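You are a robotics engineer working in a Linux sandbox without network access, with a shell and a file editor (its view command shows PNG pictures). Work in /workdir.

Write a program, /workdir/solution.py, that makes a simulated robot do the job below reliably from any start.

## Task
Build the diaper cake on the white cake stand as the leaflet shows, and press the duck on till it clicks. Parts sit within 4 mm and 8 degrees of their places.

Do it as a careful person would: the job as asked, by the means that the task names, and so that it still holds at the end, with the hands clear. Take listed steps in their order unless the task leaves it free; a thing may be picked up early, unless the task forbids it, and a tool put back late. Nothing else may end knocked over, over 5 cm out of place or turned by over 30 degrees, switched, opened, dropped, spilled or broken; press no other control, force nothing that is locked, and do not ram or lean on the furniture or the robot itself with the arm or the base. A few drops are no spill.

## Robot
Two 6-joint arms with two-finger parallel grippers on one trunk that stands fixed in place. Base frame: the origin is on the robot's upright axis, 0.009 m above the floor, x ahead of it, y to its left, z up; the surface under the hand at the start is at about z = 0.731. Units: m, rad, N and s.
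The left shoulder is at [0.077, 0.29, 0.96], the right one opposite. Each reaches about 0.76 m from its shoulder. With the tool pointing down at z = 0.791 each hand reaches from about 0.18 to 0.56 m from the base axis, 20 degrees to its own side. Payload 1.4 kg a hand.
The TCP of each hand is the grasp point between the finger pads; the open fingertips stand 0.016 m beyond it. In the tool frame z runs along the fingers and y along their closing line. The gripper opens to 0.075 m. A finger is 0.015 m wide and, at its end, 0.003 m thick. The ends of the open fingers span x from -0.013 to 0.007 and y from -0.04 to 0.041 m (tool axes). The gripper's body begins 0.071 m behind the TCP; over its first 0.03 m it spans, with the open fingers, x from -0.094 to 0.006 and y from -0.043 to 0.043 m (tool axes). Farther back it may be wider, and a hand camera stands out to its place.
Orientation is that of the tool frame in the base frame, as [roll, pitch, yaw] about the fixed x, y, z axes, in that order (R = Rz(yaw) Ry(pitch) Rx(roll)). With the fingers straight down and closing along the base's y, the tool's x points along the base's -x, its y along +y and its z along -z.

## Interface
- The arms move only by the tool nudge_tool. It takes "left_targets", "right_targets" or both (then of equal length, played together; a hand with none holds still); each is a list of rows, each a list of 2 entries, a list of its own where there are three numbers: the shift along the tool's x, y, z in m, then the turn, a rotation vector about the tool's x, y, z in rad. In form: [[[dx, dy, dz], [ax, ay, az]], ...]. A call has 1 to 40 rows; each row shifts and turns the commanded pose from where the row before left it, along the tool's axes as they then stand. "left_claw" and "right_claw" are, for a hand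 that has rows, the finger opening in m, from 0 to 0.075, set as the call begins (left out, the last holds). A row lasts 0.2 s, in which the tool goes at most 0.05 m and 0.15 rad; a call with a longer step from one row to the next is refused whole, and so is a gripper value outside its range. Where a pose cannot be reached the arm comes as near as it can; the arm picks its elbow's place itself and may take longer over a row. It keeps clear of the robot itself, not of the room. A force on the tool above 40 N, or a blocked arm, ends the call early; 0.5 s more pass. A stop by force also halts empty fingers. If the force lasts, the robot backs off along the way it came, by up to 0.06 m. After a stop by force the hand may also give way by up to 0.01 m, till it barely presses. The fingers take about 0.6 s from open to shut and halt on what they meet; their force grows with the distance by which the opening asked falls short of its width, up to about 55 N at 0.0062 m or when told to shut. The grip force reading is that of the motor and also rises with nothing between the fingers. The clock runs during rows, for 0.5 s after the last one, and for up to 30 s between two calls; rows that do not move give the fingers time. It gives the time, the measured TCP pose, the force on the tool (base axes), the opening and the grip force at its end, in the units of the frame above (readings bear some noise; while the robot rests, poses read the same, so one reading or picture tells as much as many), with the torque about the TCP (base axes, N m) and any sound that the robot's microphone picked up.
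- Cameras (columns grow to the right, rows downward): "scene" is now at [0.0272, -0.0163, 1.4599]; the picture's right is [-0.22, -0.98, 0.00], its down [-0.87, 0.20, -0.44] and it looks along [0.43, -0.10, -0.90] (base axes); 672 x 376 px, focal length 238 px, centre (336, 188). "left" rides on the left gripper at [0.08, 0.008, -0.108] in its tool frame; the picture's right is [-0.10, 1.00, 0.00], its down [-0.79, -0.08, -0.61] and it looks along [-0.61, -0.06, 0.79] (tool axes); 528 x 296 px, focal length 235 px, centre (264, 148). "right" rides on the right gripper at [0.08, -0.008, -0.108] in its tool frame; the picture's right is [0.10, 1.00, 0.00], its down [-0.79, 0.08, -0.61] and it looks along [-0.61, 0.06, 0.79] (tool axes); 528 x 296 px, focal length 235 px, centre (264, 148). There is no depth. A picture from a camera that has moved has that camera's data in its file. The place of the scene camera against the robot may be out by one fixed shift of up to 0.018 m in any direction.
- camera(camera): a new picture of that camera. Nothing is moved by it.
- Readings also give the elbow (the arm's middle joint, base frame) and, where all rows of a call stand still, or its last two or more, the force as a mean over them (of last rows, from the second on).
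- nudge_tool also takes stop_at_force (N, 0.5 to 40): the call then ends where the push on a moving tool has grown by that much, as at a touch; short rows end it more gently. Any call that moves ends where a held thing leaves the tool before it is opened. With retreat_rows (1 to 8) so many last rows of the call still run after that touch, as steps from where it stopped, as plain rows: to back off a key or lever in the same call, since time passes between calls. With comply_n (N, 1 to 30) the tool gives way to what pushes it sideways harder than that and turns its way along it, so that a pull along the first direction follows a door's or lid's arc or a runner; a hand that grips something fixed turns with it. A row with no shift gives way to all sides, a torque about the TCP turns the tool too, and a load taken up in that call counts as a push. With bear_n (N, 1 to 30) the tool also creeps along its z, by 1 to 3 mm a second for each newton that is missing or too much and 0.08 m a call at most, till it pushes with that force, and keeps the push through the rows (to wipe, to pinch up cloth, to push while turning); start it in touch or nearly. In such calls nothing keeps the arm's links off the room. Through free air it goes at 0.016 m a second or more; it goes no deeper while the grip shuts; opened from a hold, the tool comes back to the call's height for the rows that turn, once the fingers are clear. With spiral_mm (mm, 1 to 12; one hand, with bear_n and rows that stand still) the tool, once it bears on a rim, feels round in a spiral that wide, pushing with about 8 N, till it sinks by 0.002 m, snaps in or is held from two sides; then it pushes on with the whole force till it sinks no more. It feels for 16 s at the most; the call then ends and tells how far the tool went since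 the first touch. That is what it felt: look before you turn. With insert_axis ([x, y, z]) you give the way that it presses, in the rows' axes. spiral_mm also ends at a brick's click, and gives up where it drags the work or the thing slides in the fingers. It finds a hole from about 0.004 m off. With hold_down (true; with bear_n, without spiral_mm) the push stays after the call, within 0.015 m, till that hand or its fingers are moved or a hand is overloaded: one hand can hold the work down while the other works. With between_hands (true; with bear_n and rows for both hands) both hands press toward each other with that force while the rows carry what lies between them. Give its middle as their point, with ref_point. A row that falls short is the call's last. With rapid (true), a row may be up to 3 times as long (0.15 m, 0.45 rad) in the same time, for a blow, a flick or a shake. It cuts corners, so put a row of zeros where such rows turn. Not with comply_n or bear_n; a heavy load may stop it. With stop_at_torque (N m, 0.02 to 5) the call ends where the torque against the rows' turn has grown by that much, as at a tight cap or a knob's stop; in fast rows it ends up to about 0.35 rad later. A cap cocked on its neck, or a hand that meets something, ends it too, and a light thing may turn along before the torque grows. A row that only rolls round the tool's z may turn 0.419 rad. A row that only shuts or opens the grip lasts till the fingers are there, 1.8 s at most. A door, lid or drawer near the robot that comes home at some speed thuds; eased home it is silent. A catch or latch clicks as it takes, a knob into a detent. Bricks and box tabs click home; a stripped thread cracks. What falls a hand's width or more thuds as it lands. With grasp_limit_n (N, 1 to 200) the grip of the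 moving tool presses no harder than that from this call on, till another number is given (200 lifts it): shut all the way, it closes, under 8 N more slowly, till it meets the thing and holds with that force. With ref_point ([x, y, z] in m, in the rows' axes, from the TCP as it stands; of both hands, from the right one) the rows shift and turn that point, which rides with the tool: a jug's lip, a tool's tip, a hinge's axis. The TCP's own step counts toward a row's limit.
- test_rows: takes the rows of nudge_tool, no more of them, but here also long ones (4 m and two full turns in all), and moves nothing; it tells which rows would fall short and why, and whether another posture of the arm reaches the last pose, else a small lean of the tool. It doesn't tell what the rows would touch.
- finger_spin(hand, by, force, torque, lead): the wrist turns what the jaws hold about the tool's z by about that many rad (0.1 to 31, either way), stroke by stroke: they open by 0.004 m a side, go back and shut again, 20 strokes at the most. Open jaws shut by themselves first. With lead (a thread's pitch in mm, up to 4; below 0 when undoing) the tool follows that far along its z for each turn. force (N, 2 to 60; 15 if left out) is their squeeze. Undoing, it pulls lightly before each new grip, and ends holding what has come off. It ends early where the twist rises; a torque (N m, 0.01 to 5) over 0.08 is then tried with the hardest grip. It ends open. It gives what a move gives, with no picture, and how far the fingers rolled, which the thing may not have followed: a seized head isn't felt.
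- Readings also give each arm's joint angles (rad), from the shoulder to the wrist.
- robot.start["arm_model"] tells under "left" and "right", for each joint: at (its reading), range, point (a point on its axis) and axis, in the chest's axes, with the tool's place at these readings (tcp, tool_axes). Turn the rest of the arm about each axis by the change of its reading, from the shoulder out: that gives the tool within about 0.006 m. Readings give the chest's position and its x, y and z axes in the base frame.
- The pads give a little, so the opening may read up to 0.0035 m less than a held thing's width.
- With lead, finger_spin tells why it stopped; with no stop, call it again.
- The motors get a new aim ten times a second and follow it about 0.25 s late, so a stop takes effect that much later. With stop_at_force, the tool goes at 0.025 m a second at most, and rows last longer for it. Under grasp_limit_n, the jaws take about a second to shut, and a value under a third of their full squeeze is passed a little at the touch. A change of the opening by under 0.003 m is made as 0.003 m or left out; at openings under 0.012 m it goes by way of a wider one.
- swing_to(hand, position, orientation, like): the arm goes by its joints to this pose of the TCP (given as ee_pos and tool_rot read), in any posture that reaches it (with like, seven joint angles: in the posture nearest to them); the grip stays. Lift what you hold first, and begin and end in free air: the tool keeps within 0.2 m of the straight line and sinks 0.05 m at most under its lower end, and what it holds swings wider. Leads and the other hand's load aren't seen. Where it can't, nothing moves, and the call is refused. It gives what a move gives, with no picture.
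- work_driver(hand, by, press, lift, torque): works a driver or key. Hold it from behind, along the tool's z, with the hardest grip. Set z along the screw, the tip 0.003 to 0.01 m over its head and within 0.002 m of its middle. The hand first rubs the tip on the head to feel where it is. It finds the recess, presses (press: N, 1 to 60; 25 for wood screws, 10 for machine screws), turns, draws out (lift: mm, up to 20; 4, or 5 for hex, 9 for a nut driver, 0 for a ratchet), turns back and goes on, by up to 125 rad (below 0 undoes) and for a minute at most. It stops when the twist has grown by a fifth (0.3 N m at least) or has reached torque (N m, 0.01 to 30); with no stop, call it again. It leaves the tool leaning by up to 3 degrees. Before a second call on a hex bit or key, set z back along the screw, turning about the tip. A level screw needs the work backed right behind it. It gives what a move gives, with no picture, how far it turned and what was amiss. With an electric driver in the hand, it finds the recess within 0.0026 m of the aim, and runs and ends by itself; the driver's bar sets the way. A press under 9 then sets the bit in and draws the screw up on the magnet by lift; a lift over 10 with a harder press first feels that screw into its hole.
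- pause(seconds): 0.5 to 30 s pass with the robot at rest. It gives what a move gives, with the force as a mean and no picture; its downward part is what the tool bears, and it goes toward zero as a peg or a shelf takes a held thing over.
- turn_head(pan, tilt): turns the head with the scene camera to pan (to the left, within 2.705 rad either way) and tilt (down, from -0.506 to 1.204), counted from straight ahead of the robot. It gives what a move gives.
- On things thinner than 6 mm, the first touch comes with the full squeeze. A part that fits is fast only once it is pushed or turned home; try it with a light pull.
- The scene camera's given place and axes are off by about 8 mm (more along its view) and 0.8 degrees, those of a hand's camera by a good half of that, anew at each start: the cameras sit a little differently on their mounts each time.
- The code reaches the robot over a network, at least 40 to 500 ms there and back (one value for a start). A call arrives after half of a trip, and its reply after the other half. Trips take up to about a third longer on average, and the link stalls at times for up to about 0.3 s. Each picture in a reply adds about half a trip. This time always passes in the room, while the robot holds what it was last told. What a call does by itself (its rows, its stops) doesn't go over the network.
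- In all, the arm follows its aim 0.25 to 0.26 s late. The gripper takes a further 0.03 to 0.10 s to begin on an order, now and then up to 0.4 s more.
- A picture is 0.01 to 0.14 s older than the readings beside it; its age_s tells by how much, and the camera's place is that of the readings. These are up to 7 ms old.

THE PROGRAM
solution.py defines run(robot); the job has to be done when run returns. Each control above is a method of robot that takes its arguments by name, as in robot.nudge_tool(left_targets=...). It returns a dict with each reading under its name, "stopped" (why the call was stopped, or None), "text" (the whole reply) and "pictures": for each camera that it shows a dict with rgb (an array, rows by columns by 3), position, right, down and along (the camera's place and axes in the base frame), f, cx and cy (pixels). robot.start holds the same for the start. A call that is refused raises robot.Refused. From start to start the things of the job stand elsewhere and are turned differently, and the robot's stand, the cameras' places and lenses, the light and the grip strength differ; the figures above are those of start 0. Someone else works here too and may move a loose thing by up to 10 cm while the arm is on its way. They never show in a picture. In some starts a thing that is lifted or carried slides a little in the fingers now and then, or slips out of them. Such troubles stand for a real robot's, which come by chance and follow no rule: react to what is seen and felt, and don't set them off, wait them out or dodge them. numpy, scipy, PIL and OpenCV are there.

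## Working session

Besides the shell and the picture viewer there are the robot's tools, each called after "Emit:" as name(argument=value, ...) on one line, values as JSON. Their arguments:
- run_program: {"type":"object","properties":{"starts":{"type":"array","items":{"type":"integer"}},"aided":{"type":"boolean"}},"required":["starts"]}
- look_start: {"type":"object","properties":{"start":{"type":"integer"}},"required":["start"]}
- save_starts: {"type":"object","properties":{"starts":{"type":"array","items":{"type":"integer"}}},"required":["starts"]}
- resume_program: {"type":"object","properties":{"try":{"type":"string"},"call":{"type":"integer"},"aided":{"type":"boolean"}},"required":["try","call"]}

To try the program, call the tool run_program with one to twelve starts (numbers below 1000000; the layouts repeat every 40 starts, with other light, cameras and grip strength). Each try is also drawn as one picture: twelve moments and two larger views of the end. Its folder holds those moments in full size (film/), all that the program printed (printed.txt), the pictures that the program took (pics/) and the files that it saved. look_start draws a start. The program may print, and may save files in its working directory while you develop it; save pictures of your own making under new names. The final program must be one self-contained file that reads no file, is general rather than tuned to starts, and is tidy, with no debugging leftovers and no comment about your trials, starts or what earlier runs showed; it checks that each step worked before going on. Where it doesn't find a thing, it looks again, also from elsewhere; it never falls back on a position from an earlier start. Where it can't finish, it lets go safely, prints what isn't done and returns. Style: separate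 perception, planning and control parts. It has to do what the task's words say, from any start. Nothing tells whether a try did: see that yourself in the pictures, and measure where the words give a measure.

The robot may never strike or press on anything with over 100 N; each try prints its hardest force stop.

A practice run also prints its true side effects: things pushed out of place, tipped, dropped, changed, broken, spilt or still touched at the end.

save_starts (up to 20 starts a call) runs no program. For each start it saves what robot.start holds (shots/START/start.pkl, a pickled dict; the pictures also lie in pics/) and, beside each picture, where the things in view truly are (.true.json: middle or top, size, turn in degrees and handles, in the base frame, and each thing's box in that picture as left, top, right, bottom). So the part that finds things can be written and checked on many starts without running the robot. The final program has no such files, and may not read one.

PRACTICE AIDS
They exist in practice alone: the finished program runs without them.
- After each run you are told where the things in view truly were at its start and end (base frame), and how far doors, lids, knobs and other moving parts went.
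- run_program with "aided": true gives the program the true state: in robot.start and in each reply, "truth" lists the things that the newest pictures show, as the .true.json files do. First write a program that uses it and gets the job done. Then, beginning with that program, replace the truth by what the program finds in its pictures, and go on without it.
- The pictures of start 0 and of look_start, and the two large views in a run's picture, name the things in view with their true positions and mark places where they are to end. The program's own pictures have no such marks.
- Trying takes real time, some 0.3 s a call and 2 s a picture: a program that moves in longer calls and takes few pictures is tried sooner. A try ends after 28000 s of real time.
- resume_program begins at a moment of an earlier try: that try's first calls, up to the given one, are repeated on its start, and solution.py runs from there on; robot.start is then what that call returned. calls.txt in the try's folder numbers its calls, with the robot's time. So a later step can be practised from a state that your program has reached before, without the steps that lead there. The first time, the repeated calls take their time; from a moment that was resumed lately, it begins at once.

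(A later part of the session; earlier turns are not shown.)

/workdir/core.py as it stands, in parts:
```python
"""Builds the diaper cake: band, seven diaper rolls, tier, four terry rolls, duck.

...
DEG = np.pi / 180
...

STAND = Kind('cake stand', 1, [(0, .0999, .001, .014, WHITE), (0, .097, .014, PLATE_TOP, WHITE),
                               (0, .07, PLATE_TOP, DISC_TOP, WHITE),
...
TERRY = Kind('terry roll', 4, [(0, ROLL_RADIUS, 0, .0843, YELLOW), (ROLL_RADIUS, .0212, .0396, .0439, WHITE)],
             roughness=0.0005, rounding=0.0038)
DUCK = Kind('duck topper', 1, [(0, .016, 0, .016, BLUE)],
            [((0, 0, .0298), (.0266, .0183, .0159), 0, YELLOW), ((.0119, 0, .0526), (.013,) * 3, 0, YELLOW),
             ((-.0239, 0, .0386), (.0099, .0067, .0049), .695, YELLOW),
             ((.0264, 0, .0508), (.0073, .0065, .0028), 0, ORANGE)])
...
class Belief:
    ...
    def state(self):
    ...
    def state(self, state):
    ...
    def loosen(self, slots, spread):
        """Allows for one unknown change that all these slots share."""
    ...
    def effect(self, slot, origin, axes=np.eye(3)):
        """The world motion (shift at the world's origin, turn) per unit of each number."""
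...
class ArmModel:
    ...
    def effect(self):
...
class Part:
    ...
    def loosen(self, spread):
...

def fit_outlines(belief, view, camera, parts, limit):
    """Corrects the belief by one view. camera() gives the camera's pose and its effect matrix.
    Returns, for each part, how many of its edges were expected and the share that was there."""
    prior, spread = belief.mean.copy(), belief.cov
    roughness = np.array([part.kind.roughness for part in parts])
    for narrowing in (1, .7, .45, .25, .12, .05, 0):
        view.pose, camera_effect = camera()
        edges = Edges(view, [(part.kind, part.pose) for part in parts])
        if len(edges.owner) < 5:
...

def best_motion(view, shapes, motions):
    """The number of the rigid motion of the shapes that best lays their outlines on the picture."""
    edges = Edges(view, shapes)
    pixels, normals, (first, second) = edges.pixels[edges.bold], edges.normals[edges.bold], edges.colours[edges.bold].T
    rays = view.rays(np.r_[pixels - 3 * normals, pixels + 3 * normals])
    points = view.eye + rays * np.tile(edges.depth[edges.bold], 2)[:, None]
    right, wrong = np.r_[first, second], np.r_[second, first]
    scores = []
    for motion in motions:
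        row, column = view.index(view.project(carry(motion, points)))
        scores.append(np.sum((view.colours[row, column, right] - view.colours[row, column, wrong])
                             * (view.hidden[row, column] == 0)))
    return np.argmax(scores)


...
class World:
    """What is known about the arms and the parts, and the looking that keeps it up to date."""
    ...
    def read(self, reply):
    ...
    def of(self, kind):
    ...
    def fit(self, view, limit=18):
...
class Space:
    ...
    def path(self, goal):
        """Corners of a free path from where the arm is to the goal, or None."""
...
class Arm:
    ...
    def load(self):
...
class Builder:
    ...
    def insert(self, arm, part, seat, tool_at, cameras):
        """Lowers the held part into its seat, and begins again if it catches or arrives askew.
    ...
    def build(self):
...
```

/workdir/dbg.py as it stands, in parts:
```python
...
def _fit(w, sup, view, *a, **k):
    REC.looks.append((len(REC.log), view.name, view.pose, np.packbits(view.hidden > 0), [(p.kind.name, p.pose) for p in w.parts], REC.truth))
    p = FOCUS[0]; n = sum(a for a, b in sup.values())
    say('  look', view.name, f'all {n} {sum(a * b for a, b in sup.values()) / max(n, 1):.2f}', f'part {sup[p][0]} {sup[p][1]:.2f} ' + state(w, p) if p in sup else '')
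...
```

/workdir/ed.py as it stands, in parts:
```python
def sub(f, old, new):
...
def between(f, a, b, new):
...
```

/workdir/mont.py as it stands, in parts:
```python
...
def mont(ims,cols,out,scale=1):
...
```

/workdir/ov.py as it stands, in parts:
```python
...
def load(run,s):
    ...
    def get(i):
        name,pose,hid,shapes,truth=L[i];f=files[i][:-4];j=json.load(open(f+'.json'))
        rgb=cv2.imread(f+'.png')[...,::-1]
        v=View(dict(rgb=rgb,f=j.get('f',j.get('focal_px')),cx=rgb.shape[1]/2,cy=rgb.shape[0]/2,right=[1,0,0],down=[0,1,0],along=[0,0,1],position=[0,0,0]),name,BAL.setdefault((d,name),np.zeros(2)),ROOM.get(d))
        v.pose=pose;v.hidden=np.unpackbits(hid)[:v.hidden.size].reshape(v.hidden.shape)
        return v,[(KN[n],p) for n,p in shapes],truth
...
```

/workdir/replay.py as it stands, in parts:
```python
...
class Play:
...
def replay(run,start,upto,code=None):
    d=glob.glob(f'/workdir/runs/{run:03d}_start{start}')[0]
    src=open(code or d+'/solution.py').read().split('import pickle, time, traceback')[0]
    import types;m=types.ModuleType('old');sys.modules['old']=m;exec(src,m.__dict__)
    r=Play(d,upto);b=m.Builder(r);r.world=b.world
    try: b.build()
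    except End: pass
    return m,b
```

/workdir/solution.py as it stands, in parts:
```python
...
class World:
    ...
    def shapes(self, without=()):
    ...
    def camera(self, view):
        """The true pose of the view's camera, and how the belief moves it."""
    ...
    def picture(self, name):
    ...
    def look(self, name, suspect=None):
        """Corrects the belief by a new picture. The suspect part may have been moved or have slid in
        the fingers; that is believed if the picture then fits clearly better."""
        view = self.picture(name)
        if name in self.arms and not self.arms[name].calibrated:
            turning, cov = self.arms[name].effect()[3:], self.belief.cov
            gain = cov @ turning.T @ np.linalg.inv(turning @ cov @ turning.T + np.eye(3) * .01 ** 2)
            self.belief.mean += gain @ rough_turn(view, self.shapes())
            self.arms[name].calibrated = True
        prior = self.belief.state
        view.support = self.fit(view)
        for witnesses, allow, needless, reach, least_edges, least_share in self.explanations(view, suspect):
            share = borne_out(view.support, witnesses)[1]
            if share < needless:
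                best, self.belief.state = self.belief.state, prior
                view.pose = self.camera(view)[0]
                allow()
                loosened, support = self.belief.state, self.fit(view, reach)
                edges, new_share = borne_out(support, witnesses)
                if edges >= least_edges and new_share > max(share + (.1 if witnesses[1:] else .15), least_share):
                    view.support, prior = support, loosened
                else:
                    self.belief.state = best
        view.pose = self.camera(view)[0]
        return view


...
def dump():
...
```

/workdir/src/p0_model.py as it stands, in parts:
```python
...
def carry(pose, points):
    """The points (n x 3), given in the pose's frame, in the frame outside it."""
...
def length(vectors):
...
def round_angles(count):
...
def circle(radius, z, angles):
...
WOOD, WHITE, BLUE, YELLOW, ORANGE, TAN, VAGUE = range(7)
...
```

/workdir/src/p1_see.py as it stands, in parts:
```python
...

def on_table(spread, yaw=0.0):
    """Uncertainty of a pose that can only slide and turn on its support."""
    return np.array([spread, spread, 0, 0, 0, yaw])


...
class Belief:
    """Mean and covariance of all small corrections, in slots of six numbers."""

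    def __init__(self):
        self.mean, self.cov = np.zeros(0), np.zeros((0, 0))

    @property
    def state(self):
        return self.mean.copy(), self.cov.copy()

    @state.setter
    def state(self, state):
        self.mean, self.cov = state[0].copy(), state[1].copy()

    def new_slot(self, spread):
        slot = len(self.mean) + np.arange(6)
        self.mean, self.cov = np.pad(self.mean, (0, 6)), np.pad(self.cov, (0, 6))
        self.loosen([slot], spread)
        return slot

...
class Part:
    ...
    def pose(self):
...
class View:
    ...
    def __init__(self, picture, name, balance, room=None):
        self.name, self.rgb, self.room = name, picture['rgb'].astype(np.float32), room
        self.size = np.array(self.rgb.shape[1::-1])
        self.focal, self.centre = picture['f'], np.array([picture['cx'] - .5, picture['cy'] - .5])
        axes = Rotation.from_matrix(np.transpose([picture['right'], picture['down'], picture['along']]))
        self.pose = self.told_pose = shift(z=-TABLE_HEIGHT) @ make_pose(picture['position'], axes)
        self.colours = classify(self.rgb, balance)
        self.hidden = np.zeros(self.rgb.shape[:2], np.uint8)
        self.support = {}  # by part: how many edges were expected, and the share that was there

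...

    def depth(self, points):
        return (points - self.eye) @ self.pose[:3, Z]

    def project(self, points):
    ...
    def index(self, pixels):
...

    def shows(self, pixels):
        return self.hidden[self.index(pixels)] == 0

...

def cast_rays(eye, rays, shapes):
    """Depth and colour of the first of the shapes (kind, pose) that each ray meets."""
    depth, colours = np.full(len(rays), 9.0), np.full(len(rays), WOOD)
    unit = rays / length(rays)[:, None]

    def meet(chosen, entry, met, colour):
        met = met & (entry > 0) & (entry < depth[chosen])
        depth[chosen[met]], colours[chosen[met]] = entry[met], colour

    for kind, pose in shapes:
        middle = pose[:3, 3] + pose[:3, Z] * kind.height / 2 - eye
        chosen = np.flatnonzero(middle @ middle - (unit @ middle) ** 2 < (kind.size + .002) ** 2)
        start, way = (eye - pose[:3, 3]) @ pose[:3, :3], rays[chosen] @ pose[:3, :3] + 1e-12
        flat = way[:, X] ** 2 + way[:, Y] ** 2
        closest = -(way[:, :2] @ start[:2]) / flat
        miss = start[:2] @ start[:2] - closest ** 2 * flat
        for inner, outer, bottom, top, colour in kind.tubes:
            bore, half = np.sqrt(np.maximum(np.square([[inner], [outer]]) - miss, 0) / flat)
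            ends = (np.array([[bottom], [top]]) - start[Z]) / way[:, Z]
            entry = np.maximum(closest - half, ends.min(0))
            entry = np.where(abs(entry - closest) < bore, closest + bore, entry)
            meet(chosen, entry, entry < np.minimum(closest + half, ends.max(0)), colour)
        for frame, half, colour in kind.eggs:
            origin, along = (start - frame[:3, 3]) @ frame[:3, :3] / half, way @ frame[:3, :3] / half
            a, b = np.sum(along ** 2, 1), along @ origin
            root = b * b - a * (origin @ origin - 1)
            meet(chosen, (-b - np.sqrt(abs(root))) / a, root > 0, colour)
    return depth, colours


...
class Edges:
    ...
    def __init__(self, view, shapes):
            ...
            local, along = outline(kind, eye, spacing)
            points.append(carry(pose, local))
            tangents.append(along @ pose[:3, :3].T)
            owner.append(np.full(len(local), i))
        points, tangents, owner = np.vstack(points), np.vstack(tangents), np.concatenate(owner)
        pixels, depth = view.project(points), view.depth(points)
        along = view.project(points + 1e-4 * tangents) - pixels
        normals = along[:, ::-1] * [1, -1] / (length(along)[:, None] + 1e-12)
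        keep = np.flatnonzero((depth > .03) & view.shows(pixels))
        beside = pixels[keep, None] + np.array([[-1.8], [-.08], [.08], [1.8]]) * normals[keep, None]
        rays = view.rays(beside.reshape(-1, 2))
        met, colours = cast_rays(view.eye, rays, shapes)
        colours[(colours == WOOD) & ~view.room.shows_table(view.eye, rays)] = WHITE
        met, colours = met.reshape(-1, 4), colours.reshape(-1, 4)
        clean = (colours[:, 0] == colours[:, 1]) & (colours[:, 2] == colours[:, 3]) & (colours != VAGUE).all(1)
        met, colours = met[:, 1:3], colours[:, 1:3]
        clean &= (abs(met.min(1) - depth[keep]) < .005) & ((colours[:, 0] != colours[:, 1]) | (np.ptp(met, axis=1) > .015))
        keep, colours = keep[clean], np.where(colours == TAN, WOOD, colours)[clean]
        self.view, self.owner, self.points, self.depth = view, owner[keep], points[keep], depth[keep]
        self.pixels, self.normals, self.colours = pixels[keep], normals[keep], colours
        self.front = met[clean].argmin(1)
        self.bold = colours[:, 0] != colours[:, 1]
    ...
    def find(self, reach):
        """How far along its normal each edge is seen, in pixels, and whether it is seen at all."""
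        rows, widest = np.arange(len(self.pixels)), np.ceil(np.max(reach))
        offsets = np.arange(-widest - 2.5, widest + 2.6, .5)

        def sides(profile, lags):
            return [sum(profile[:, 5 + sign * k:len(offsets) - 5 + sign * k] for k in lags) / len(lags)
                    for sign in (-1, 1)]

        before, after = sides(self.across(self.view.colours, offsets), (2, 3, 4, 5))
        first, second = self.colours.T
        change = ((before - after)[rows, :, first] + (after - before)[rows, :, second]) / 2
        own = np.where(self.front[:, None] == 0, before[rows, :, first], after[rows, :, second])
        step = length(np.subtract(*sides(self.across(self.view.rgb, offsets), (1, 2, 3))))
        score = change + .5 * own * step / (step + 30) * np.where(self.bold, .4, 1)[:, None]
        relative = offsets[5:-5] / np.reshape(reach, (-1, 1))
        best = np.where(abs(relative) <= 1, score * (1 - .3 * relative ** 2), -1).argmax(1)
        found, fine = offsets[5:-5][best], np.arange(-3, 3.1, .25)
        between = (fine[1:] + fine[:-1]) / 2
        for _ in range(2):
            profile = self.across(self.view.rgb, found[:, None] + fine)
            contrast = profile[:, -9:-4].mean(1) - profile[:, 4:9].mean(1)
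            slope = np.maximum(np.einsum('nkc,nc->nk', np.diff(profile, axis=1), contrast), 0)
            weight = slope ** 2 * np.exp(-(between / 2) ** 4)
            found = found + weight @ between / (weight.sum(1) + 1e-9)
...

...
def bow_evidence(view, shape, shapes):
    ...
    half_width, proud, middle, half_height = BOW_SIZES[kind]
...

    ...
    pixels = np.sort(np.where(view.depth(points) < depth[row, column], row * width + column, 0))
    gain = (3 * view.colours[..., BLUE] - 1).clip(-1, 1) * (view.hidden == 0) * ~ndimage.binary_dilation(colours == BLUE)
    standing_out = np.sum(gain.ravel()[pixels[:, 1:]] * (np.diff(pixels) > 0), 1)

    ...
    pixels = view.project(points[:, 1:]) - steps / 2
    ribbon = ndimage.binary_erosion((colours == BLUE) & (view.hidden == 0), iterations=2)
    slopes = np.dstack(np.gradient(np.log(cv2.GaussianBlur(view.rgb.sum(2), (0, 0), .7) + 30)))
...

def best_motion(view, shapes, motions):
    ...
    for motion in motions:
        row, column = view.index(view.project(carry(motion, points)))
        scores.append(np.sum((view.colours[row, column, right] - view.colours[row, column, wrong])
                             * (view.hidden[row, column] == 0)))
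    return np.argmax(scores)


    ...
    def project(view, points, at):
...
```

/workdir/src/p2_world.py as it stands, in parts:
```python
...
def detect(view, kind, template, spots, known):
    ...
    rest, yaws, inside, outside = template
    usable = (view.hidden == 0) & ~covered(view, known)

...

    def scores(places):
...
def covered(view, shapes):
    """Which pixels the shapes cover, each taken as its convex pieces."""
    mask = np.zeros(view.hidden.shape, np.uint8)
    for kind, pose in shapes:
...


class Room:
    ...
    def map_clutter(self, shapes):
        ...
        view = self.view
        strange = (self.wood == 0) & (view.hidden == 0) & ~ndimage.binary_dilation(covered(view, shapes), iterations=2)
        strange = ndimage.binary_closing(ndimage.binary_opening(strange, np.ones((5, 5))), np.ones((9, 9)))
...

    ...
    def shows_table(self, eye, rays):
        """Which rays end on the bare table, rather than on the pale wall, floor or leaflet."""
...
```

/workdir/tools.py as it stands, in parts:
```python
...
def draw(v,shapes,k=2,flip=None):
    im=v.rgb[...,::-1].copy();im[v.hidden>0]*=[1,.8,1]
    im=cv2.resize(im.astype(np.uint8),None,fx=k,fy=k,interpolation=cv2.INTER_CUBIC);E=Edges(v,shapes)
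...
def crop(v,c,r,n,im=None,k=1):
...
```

View /workdir/v/a.png

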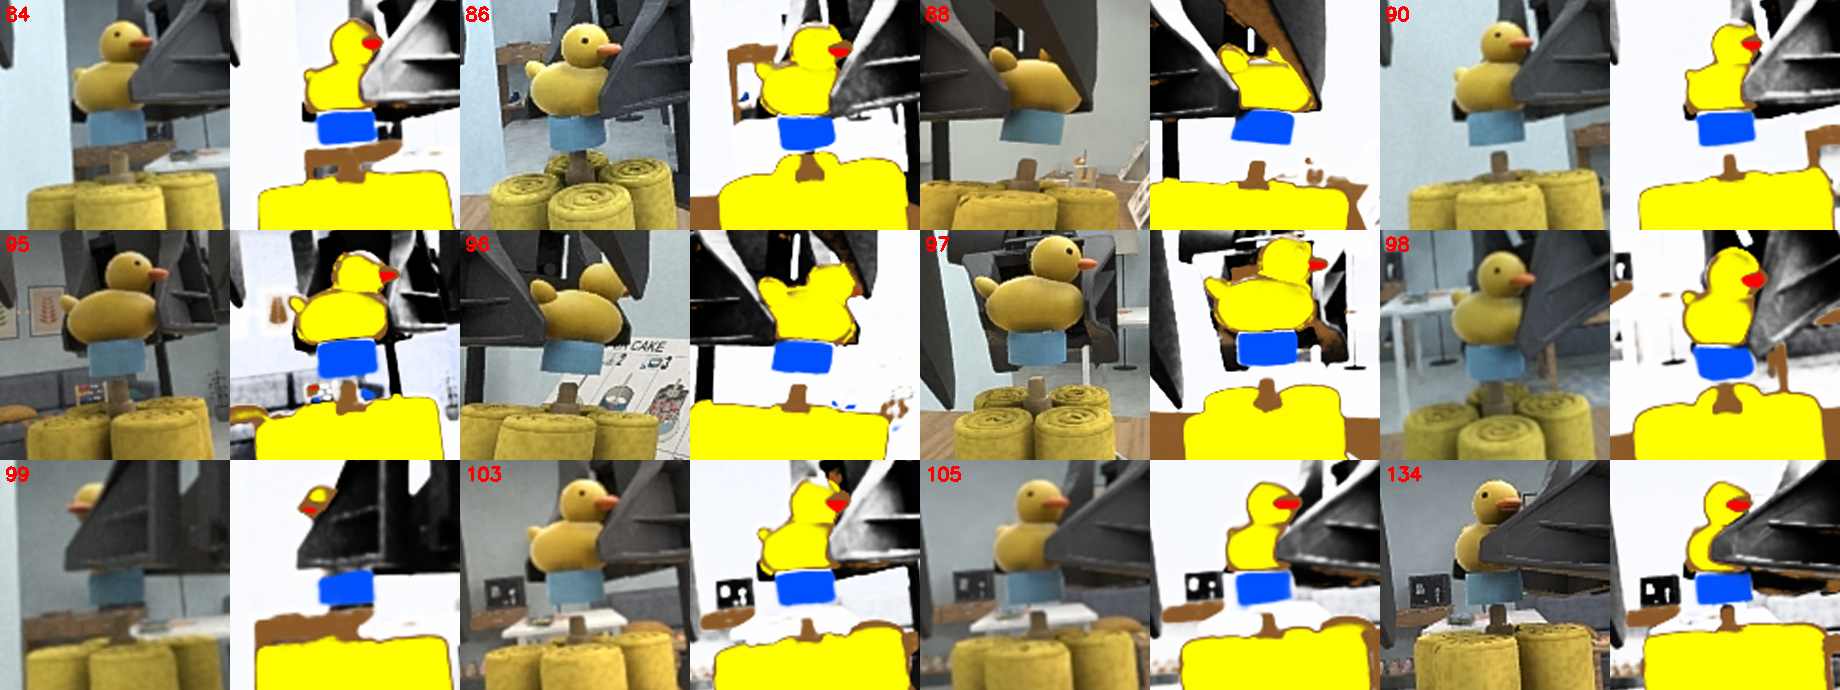

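```bash
cd /workdir && cat > /tmp/e.py <<'E'
import sys; sys.path.insert(0,'/workdir')
from ed import *
sub('p1', """        self.hidden = np.zeros(self.rgb.shape[:2], np.uint8)
""", """        self.screen = np.full(self.rgb.shape[:2], FAR, np.float32)  # the depth at which the robot is in the way
""")
sub('p1', """    def depth(self, points):
""", """    @property
    def clear(self):
        return self.screen >= FAR

    def depth(self, points):
""")
between('p1', "    def shows(self, pixels):", "def cast_rays", '''    def shows(self, pixels, depth=FAR):
        return self.screen[self.index(pixels)] >= depth

    def hide(self, pieces):
        """Marks the border, and what lies behind the convex groups of balls, as not to be used."""
        self.screen[:4] = self.screen[-4:] = self.screen[:, :4] = self.screen[:, -4:] = 0
        for balls in pieces:
            balls = balls[self.depth(balls[:, :3]) > balls[:, 3] + .01]
            if len(balls):
                sight = balls[:, :3] - self.eye
                across = np.cross(sight[:, None], circle(1, 0, round_angles(12)) @ self.pose[:3, :3].T)
                rims = (balls[:, None, :3] + across * (balls[:, 3:] / length(across))[..., None]).reshape(-1, 3)
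                hull = cv2.convexHull(np.clip(self.project(rims), -9000, 9000).astype(np.int32))
                layer = cv2.fillConvexPoly(self.screen.copy(), hull, float(self.depth(rims).min()))
                self.screen = np.minimum(self.screen, layer)
        self.screen = cv2.erode(self.screen, np.ones((5, 5), np.uint8))


''')
sub('p1', "def on_table(spread", "FAR = 9.0  # the depth of what is not modelled\n\n\ndef on_table(spread")
sub('p1', "np.full(len(rays), 9.0)", "np.full(len(rays), FAR)")
sub('p1', "(depth > .03) & view.shows(pixels))", "(depth > .03) & view.shows(pixels, depth + .015))")
sub('p1', """        beside = pixels[keep, None] + np.array([[-1.8], [-.08], [.08], [1.8]]) * normals[keep, None]
        rays = view.rays(beside.reshape(-1, 2))
        met, colours = cast_rays(view.eye, rays, shapes)
        colours[(colours == WOOD) & ~view.room.shows_table(view.eye, rays)] = WHITE
""", """        beside = (pixels[keep, None] + np.array([[-1.8], [-.08], [.08], [1.8]]) * normals[keep, None]).reshape(-1, 2)
        rays = view.rays(beside)
        met, colours = cast_rays(view.eye, rays, shapes)
        colours[(colours == WOOD) & ~view.room.shows_table(view.eye, rays) | ~view.shows(beside, met)] = WHITE
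""")
sub('p1', """        change = ((before - after)[rows, :, first] + (after - before)[rows, :, second]) / 2
""", """        telling = (self.colours != WHITE) | (self.colours.max(1, keepdims=True) == WHITE)  # a true colour says more
        changes = np.stack([(before - after)[rows, :, first], (after - before)[rows, :, second]], 1)
        change = np.sum(changes * (telling / telling.sum(1, keepdims=True))[..., None], 1)
""")
sub('p1', "* (view.hidden == 0) * ~ndimage", "* view.clear * ~ndimage")
sub('p1', "(colours == BLUE) & (view.hidden == 0)", "(colours == BLUE) & view.clear")
sub('p1', """        row, column = view.index(view.project(carry(motion, points)))
        scores.append(np.sum((view.colours[row, column, right] - view.colours[row, column, wrong])
                             * (view.hidden[row, column] == 0)))
""", """        moved = view.project(carry(motion, points))
        row, column = view.index(moved)
        scores.append((view.colours[row, column, right] - view.colours[row, column, wrong]) @ view.shows(moved))
""")
sub('p2', "(view.hidden == 0) & ~covered(view, known)", "view.clear & ~covered(view, known)")
sub('p2', "view.hidden.shape", "view.screen.shape")
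sub('p2', "(self.wood == 0) & (view.hidden == 0)", "(self.wood == 0) & view.clear")
E
cp -r src /tmp/src_026; cat ed.py; python /tmp/e.py; python build.py; grep -n "def shows" -A24 src/p1_see.py | tail -8
sed -i 's/np.packbits(view.hidden > 0)/np.packbits(~view.clear)/' dbg.py
sed -i 's/v.hidden=np.unpackbits(hid)\[:v.hidden.size\].reshape(v.hidden.shape)/v.screen=FAR*(1-np.unpackbits(hid)[:v.screen.size].reshape(v.screen.shape)).astype(np.float32)/' ov.py
sed -i 's/im\[v.hidden>0\]/im[~v.clear]/' tools.py
```

```text
def sub(f, old, new):
    f='/workdir/src/'+[n for n in __import__('os').listdir('/workdir/src') if n.startswith(f)][0] if len(f)==2 else f
    s=open(f).read()
    assert s.count(old)==1,(f,s.count(old),old[:60])
    open(f,'w').write(s.replace(old,new))
def between(f, a, b, new):
    f='/workdir/src/'+[n for n in __import__('os').listdir('/workdir/src') if n.startswith(f)][0] if len(f)==2 else f
    s=open(f).read()
    assert s.count(a)==1,(f,s.count(a),a)
    i=s.index(a); j=s.index(b,i) if b else len(s)
    open(f,'w').write(s[:i]+new+s[j:])
272-
273-def cast_rays(eye, rays, shapes):
274-    """Depth and colour of the first of the shapes (kind, pose) that each ray meets."""
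275-    depth, colours = np.full(len(rays), FAR), np.full(len(rays), WOOD)
276-    unit = rays / length(rays)[:, None]
277-
278-    def meet(chosen, entry, met, colour):
279-        met = met & (entry > 0) & (entry < depth[chosen])
```

```bash
cd /workdir && cat > t_fork.py <<'E'
"""t_fork.py RUN START...: replays each placing with the old and the new perception"""
import os,sys,types,pickle,glob,numpy as np,cv2
cv2.setNumThreads(0)
from replay import *
import core
def go(run,start):
    d=glob.glob(f'/workdir/runs/{run:03d}_start{start}')[0]
    m=types.ModuleType('old');sys.modules['old']=m;exec(open(d+'/solution.py').read().split('import pickle, time, traceback')[0],m.__dict__)
    r=Play(d,10**6);r.upto=len(r.log)-1;b=m.Builder(r);r.world=b.world;child=[0];S=[None];m.print=lambda *a:0
    _watch,_place=m.Builder.watch,m.Builder.place;_look=m.World.look;sup=[]
    def look(w,name,suspect=None):
        v=_look(w,name,suspect);sup.append(v.support.get(suspect))
        for t in r.log[r.i-1][2]['truth']:
            if t['name']=='cake stand':S[0]=t
        return v
    def watch(b,part,cams):
        _watch(b,part,cams);w=b.world
        T=[t for k in (1,2) for t in r.log[r.i-k][2]['truth'] if t['name']==part.kind.name]
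        bow=lambda t:m.circle({m.BAND:.003,m.TIER:.001}.get(part.kind,0),0,t['yaw']*m.DEG+m.BOW)
        e=np.array([part.middle-w.stand.pose[:3,3]-(np.array(t['centre'])-bow(t)-S[0]['centre']+[0,0,.105]) for t in T]);e=e[m.length(e).argmin()]*1e3
        with open('/tmp/fork.txt','a') as f: print(start,r.i,child[0],part.kind.name.split()[0],*e.round(1),*np.round(sup[-2],2),*np.round(sup[-1],2),file=f)
    def place(b,arm,part,seat):
        if seat.stand:
            if not os.fork():
                child[0]=1
                for k in ('View','Edges','best_motion','fit_outlines'): setattr(m,k,getattr(core,k))
                try:_place(b,arm,part,seat)
                except BaseException as e: print('child',start,r.i,repr(e)[:80],flush=True)
                os._exit(0)
            os.wait()
        _place(b,arm,part,seat)
    m.Builder.watch,m.Builder.place,m.World.look=watch,place,look
    try:b.build()
    except End:pass
    print(start,'ended at',r.i,len(r.log),flush=True)
for s in sys.argv[2:]: go(int(sys.argv[1]),s)
E
cat > t_forkr.py <<'E'
import numpy as np
np.set_printoptions(precision=2,suppress=True,linewidth=200)
R={}
for l in open('/tmp/fork.txt'):
    a=l.split();R.setdefault((a[3],a[0],a[1]),{})[int(a[2])]=np.array(a[4:],float)
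for k in ('ribbon','diaper','cake','terry','duck'):
    for c in (0,1):
        E=np.array([v[c] for key,v in R.items() if key[0]==k and len(v)==2])
        if len(E): print(k,c,len(E),'mean',E[:,:3].mean(0),'sd',E[:,:3].std(0),'max',abs(E[:,:3]).max(0),'sup',E[:,3:].mean(0))
for key,v in R.items():
    if len(v)==2 and max(np.linalg.norm(v[0][:3]),np.linalg.norm(v[1][:3]))>3.5: print(key,v[0],v[1])
E
rm -f /tmp/fork.txt; export OMP_NUM_THREADS=1 OPENBLAS_NUM_THREADS=1; time (python t_fork.py 26 97 & python t_fork.py 26 88; wait); python t_forkr.py
```

```text
88 ended at 146 738
child 97 590 AssertionError((590, {'camera': 'left'}, {'camera': 'scene'}))
child 97 739 AssertionError((739, {'camera': 'right'}, {'camera': 'scene'}))
97 ended at 1101 1102
ribbon 0 6 mean [ 0.15 -0.23 -0.3 ] sd [0.62 0.44 0.32] max [0.8 0.9 0.7] sup [141.17   1.   117.5    0.97]
ribbon 1 6 mean [ 0.15 -0.23 -0.3 ] sd [0.62 0.44 0.32] max [0.8 0.9 0.7] sup [140.17   1.   118.67   0.97]
diaper 0 44 mean [ 0.99 -0.21 -0.77] sd [0.91 0.7  0.48] max [2.9 1.6 1.5] sup [63.23  0.98  9.98  0.81]
diaper 1 44 mean [ 0.98 -0.21 -0.75] sd [0.91 0.71 0.47] max [2.9 1.6 1.5] sup [62.43  0.98  9.91  0.81]
cake 0 3 mean [ 0.4  -0.57 -0.57] sd [0.36 0.38 0.49] max [0.9 1.1 1.2] sup [160.     0.96 102.33   0.94]
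cake 1 3 mean [ 0.37 -0.57 -0.57] sd [0.31 0.45 0.49] max [0.8 1.2 1.2] sup [159.67   0.96 100.67   0.94]
terry 0 12 mean [ 0.38 -0.32 -0.47] sd [0.32 0.51 0.34] max [0.9 1.1 1. ] sup [116.42   0.99  27.08   0.95]
terry 1 12 mean [ 0.39 -0.32 -0.42] sd [0.32 0.51 0.34] max [0.9 1.1 0.8] sup [113.92   0.98  28.17   0.96]
duck 0 3 mean [ 4.   -1.9  -7.13] sd [0.29 0.16 0.49] max [4.4 2.1 7.7] sup [88.    0.99 11.33  0.29]
duck 1 3 mean [ 2.9  -2.13 -1.  ] sd [1.21 1.52 0.29] max [3.9 3.4 1.4] sup [84.67  0.99 49.    0.88]
('duck', '97', '719') [ 3.9  -1.7  -7.7  90.    0.98  8.    0.75] [ 1.2  -0.   -0.7  84.    0.98 48.    0.94]
('duck', '97', '725') [ 4.4 -1.9 -7.2 91.   1.  11.   0. ] [ 3.6  -3.   -0.9  86.    1.   52.    0.81]
('duck', '97', '732') [ 3.7  -2.1  -6.5  83.    1.   15.    0.13] [ 3.9  -3.4  -1.4  84.    1.   47.    0.89]
real	3m30.674s
user	4m22.672s
sys	0m6.722s
```

```bash
cd /workdir && cat > t_97.py <<'E'
from t_fork import *
import tools,mont
m,b=None,None
d='/workdir/runs/026_start97'
m=types.ModuleType('old');sys.modules['old']=m;exec(open(d+'/solution.py').read().split('import pickle, time, traceback')[0],m.__dict__)
r=Play(d,726);b=m.Builder(r);r.world=b.world;_look=m.World.look;ims=[]
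def look(w,name,suspect=None):
    if r.i==716:
        for k in ('View','Edges','best_motion','fit_outlines'): setattr(m,k,getattr(core,k))
    if r.i>=717:
        class P(pickle.Pickler):
            def persistent_id(s,o):
                if o is r: return 'robot'
                if isinstance(o,m.Kind): return o.name
                if isinstance(o,type) and o.__module__ in('old','core'): return o.__name__
        v=w.picture(name);r.i-=1
        P(open(f'{d}/state{r.i+1}.pkl','wb')).dump((b,v))
    v=_look(w,name,suspect)
    if r.i>=718: ims.append(tools.crop(v,w.stand.middle+[0,0,.09],.085,640,tools.draw(v,w.shapes(),3),3))
    return v
m.World.look=look
try:b.build()
except End:pass
mont.mont(ims,2,'v/a.png')
E
python t_97.py
```

```text
(no output)
```

View /workdir/v/a.png

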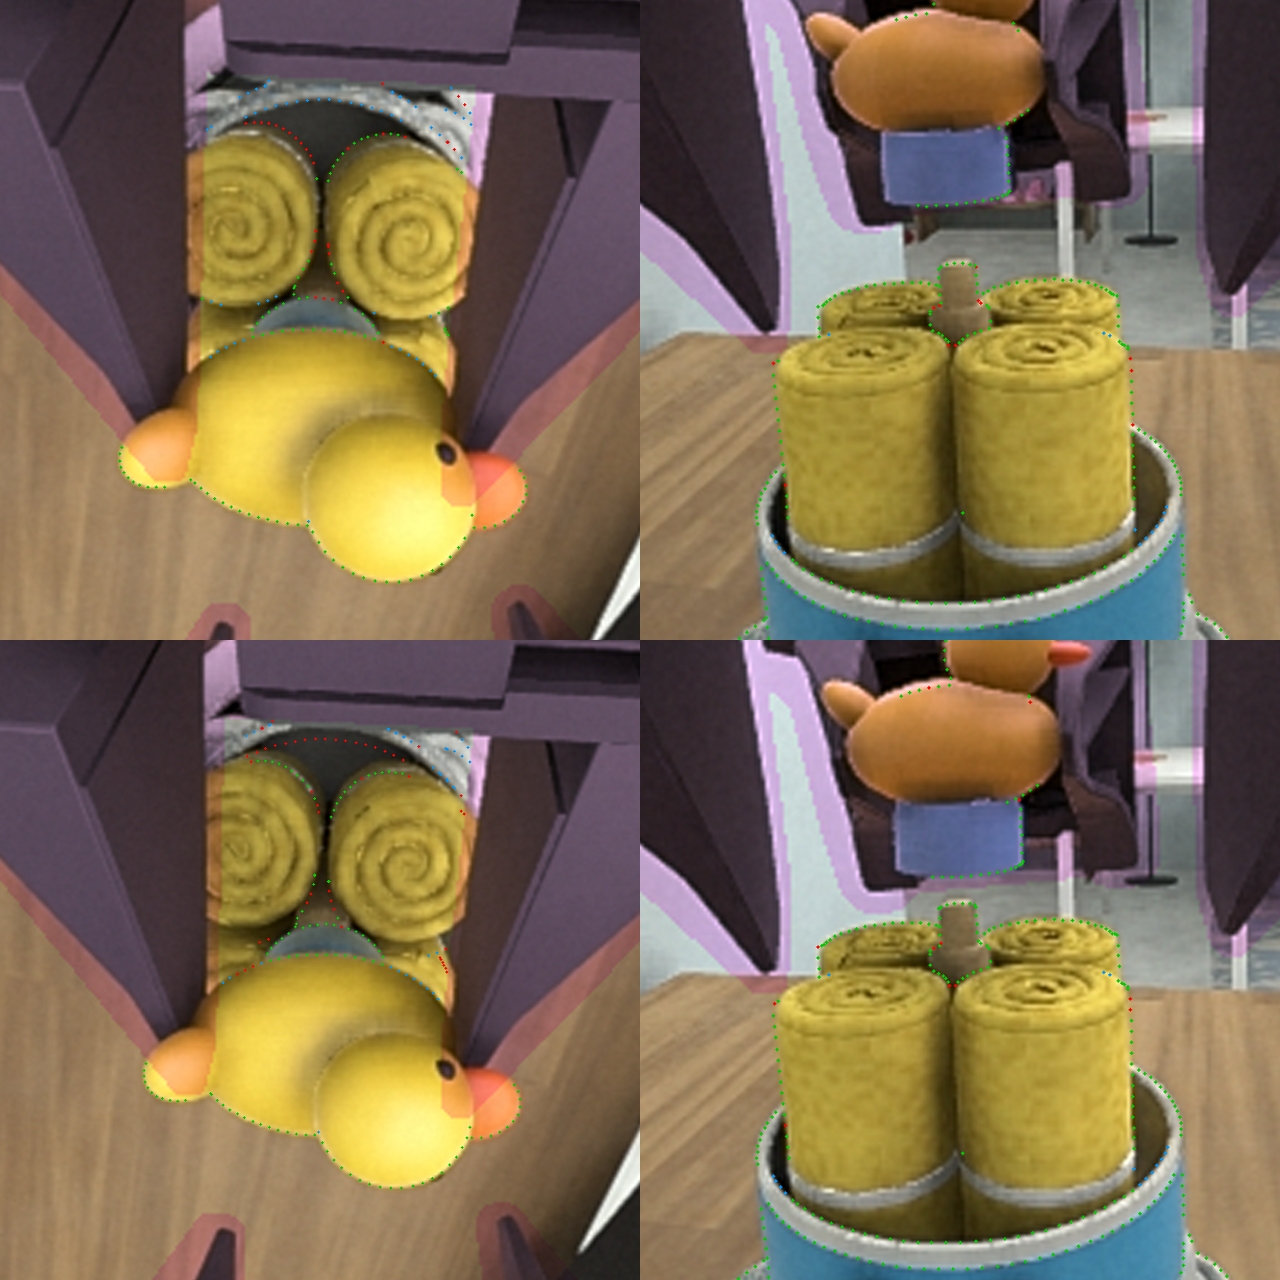

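```bash
cd /workdir && cat > t_97b.py <<'E'
from mock import *
import core
ims=[]
for i in (718,724):
    b,v=state(26,97,i);w=b.world;duck=w.of(DUCK)[0];rel=lambda:(duck.middle-w.stand.pose[:3,3])*1e3
    J=duck.effect()-w.stand.effect();J=J[:3]+np.cross(J[3:].T,duck.middle).T
    def rep(t): print(i,t,rel(),'sd',np.sqrt(np.diag(J@w.belief.cov@J.T))*1e3,'tiltvec',duck.pose[:2,2]/DEG,'cam',(v.eye-w.stand.pose[:3,3])*1e3)
    show=lambda:ims.append(crop(v,w.stand.middle+[0,0,.075],.06,560,draw(v,w.shapes(),4),4))
    rep('prior');show();s=w.belief.state
    w.fit(v);rep('fit');show()
    w.belief.state=s;w.belief.loosen([w.arms['right'].offset_slot],.008);w.fit(v);rep('loose');show()
mont.mont(ims,3,'v/a.png')
log=pickle.load(open('runs/026_start97/log.pkl','rb'))[0]
for i in (718,724):
  for t in log[i-1][2]['truth']+log[i][2]['truth']:
    if t['name'] in('duck topper','cake stand') or (i==724 and t['name']=='terry roll'): print(i,t['name'],t['centre'],t['tilt'])
print([( (p.middle-w.stand.middle)*1e3).round(1) for p in w.of(TERRY)])
E
python t_97b.py
```

```text
718 prior [  0.9    1.1  263.11] sd [0.7  0.6  1.07] tiltvec [-0.2   0.15] cam [ 25.51 -53.08 381.73]
718 fit [  1.25   0.51 263.03] sd [0.34 0.36 0.8 ] tiltvec [-0.32  0.58] cam [ 25.76 -53.1  381.23]
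718 loose [  3.64  -0.98 255.99] sd [0.77 0.79 2.35] tiltvec [0.49 1.53] cam [ 29.25 -52.85 374.59]
724 prior [ -5.07   3.1  253.84] sd [0.42 0.52 0.51] tiltvec [-0.56 -0.6 ] cam [ 19.5  -53.51 371.12]
724 fit [ -4.24   2.64 254.09] sd [0.28 0.34 0.43] tiltvec [-0.69 -0.64] cam [ 20.14 -53.79 370.97]
724 loose [ -1.36  -0.07 248.09] sd [0.54 0.73 1.99] tiltvec [-0.23  0.52] cam [ 23.25 -54.34 365.86]
718 cake stand [0.411, 0.115, 0.853] 0
718 duck topper [0.411, 0.116, 1.01] 1
718 cake stand [0.411, 0.115, 0.853] 0
718 duck topper [0.411, 0.116, 1.01] 1
724 cake stand [0.411, 0.115, 0.853] 0
724 terry roll [0.422, 0.144, 0.901] 0
724 terry roll [0.398, 0.088, 0.901] 0
724 terry roll [0.44, 0.104, 0.901] 0
724 terry roll [0.383, 0.127, 0.901] 0
724 duck topper [0.406, 0.117, 1.002] 1
724 cake stand [0.411, 0.115, 0.853] 0
724 terry roll [0.422, 0.144, 0.901] 0
724 terry roll [0.398, 0.088, 0.901] 0
724 terry roll [0.44, 0.104, 0.901] 0
724 terry roll [0.383, 0.127, 0.901] 0
724 duck topper [0.406, 0.117, 1.002] 1
[array([11.2, 29. , 47.8]), array([-12. , -28.3,  47.8]), array([-28.9,  12.5,  47.8]), array([ 30.5, -12. ,  47.8])]
```

View /workdir/v/a.png

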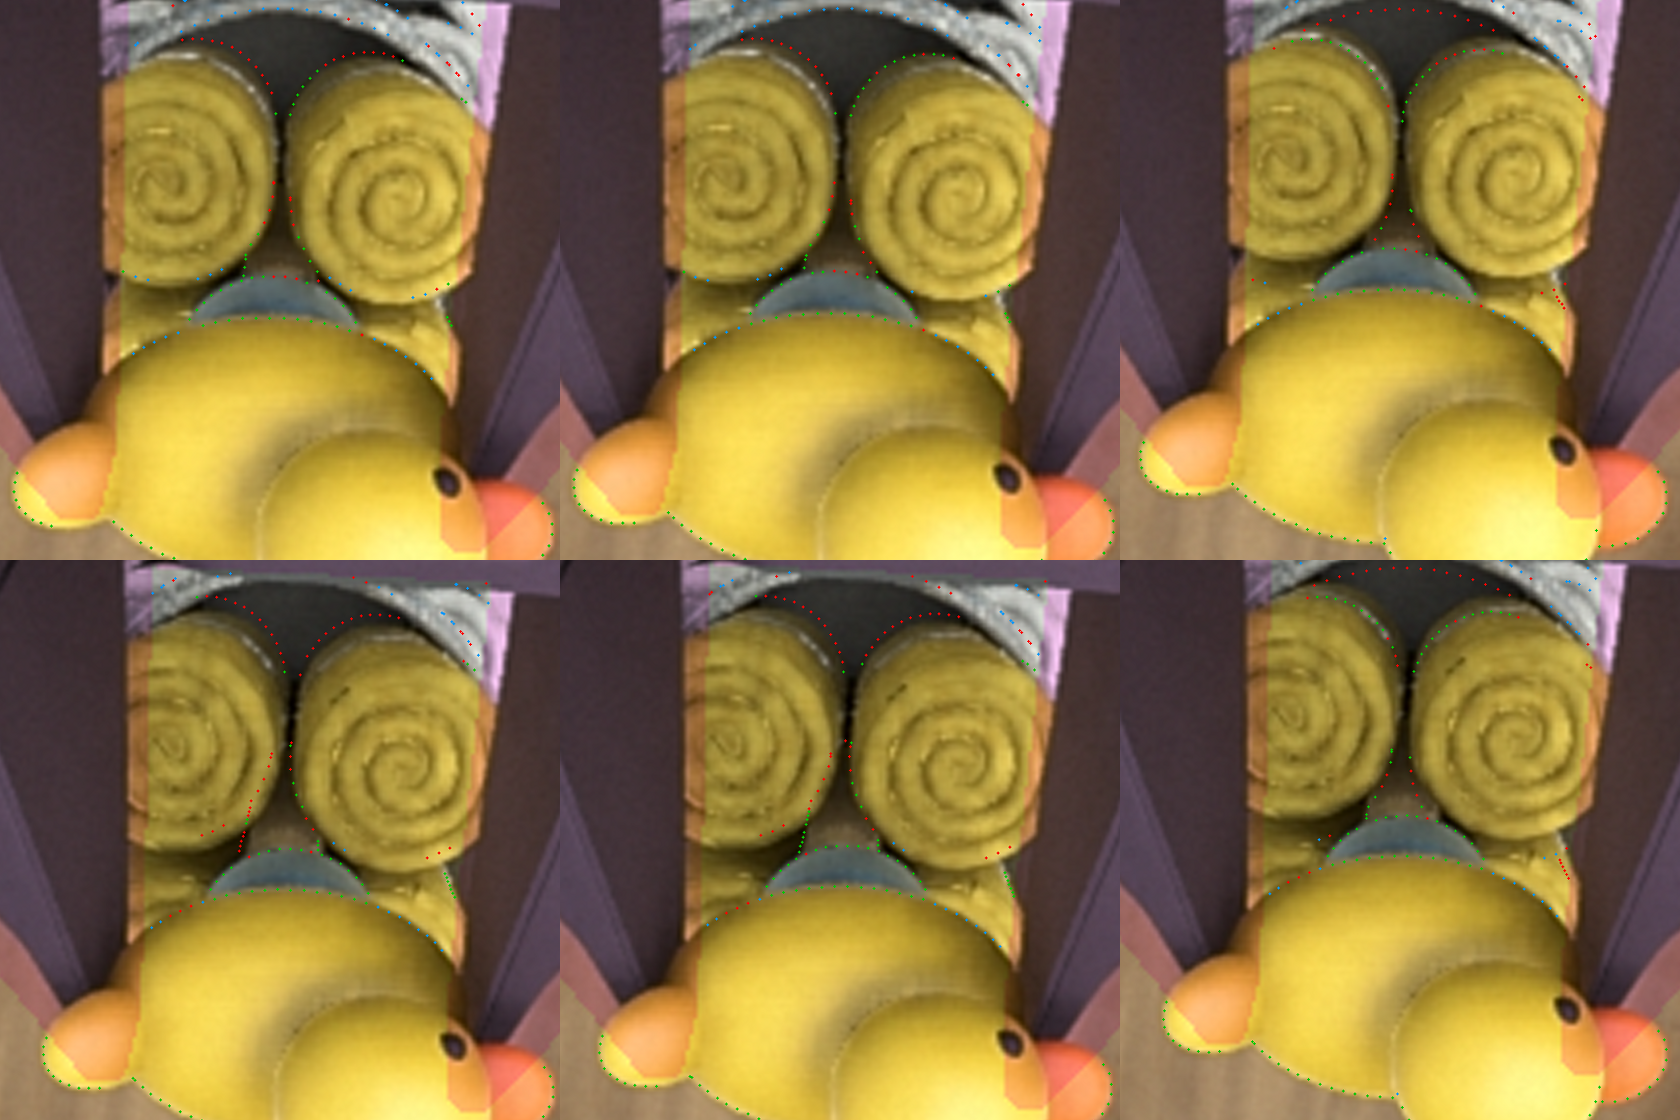

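```bash
cd /workdir && cat > t_ex.py <<'E'
import os,sys,types,pickle,glob,numpy as np,cv2
cv2.setNumThreads(0)
from replay import *
np.set_printoptions(precision=1,suppress=True,linewidth=200)
def go(run,start):
    d=glob.glob(f'/workdir/runs/{run:03d}_start{start}')[0]
    src=open(d+'/solution.py').read().split('import pickle, time, traceback')[0].replace("                    view.support, prior = support, loosened","                    NOTE(self,view,suspect,witnesses,reach,needless,best,edges,share,new_share);view.support, prior = support, loosened")
    m=types.ModuleType('old');sys.modules['old']=m;exec(src,m.__dict__)
    r=Play(d,10**6);r.upto=len(r.log)-1;b=m.Builder(r);r.world=b.world;m.print=lambda *a:print('   ',start,r.i,*a)
    def NOTE(w,view,suspect,wit,reach,needless,best,edges,share,new):
        S=[t for l in r.log[:r.i] for t in l[2].get('truth') or [] if t['name']=='cake stand'][-1]
        def err():
            p=suspect if wit[1:] else wit[0];T=[t for t in r.log[r.i-1][2]['truth'] if p and t['name']==p.kind.name]
            if not T: return None
            e=np.array([p.middle-w.stand.pose[:3,3]-(np.array(t['centre'])-S['centre']+[0,0,.105]) for t in T]);return e[m.length(e).argmin()]*1e3
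        now=w.belief.state;e1=err();c1=w.camera(view)[0];w.belief.state=best;e0=err();c0=w.camera(view)[0];w.belief.state=now
        what='ARM' if len(wit)==len(w.parts) and reach==30 else 'HOLDER' if reach==30 else 'CAKE' if suspect is w.stand and w.stand in wit else 'part'
        print(what,start,r.i,view.name,suspect and suspect.kind.name[:6],'held' if suspect and suspect.holder else '',int(edges),f'{share:.2f}->{new:.2f}',e0,e1,'cam',(c1-c0)[:3,3]*1e3,flush=True)
    m.NOTE=NOTE
    try:b.build()
    except End:pass
    print('   ',start,'ended at',r.i,len(r.log),flush=True)
for s in sys.argv[2:]: go(int(sys.argv[1]),s)
E
export OMP_NUM_THREADS=1 OPENBLAS_NUM_THREADS=1; (python t_ex.py 26 84 86 88 90 95 96 > /tmp/a.txt & python t_ex.py 26 97 98 99 103 105 134 > /tmp/b.txt; wait); grep -hE "^(ARM|HOLDER|CAKE)|ended" /tmp/a.txt /tmp/b.txt | cut -c1-170; grep -c ^part /tmp/a.txt /tmp/b.txt
```

```text
Still running in the background as job /tmp/bash_jobs.1000/07e60422843b (pid 13410).
```

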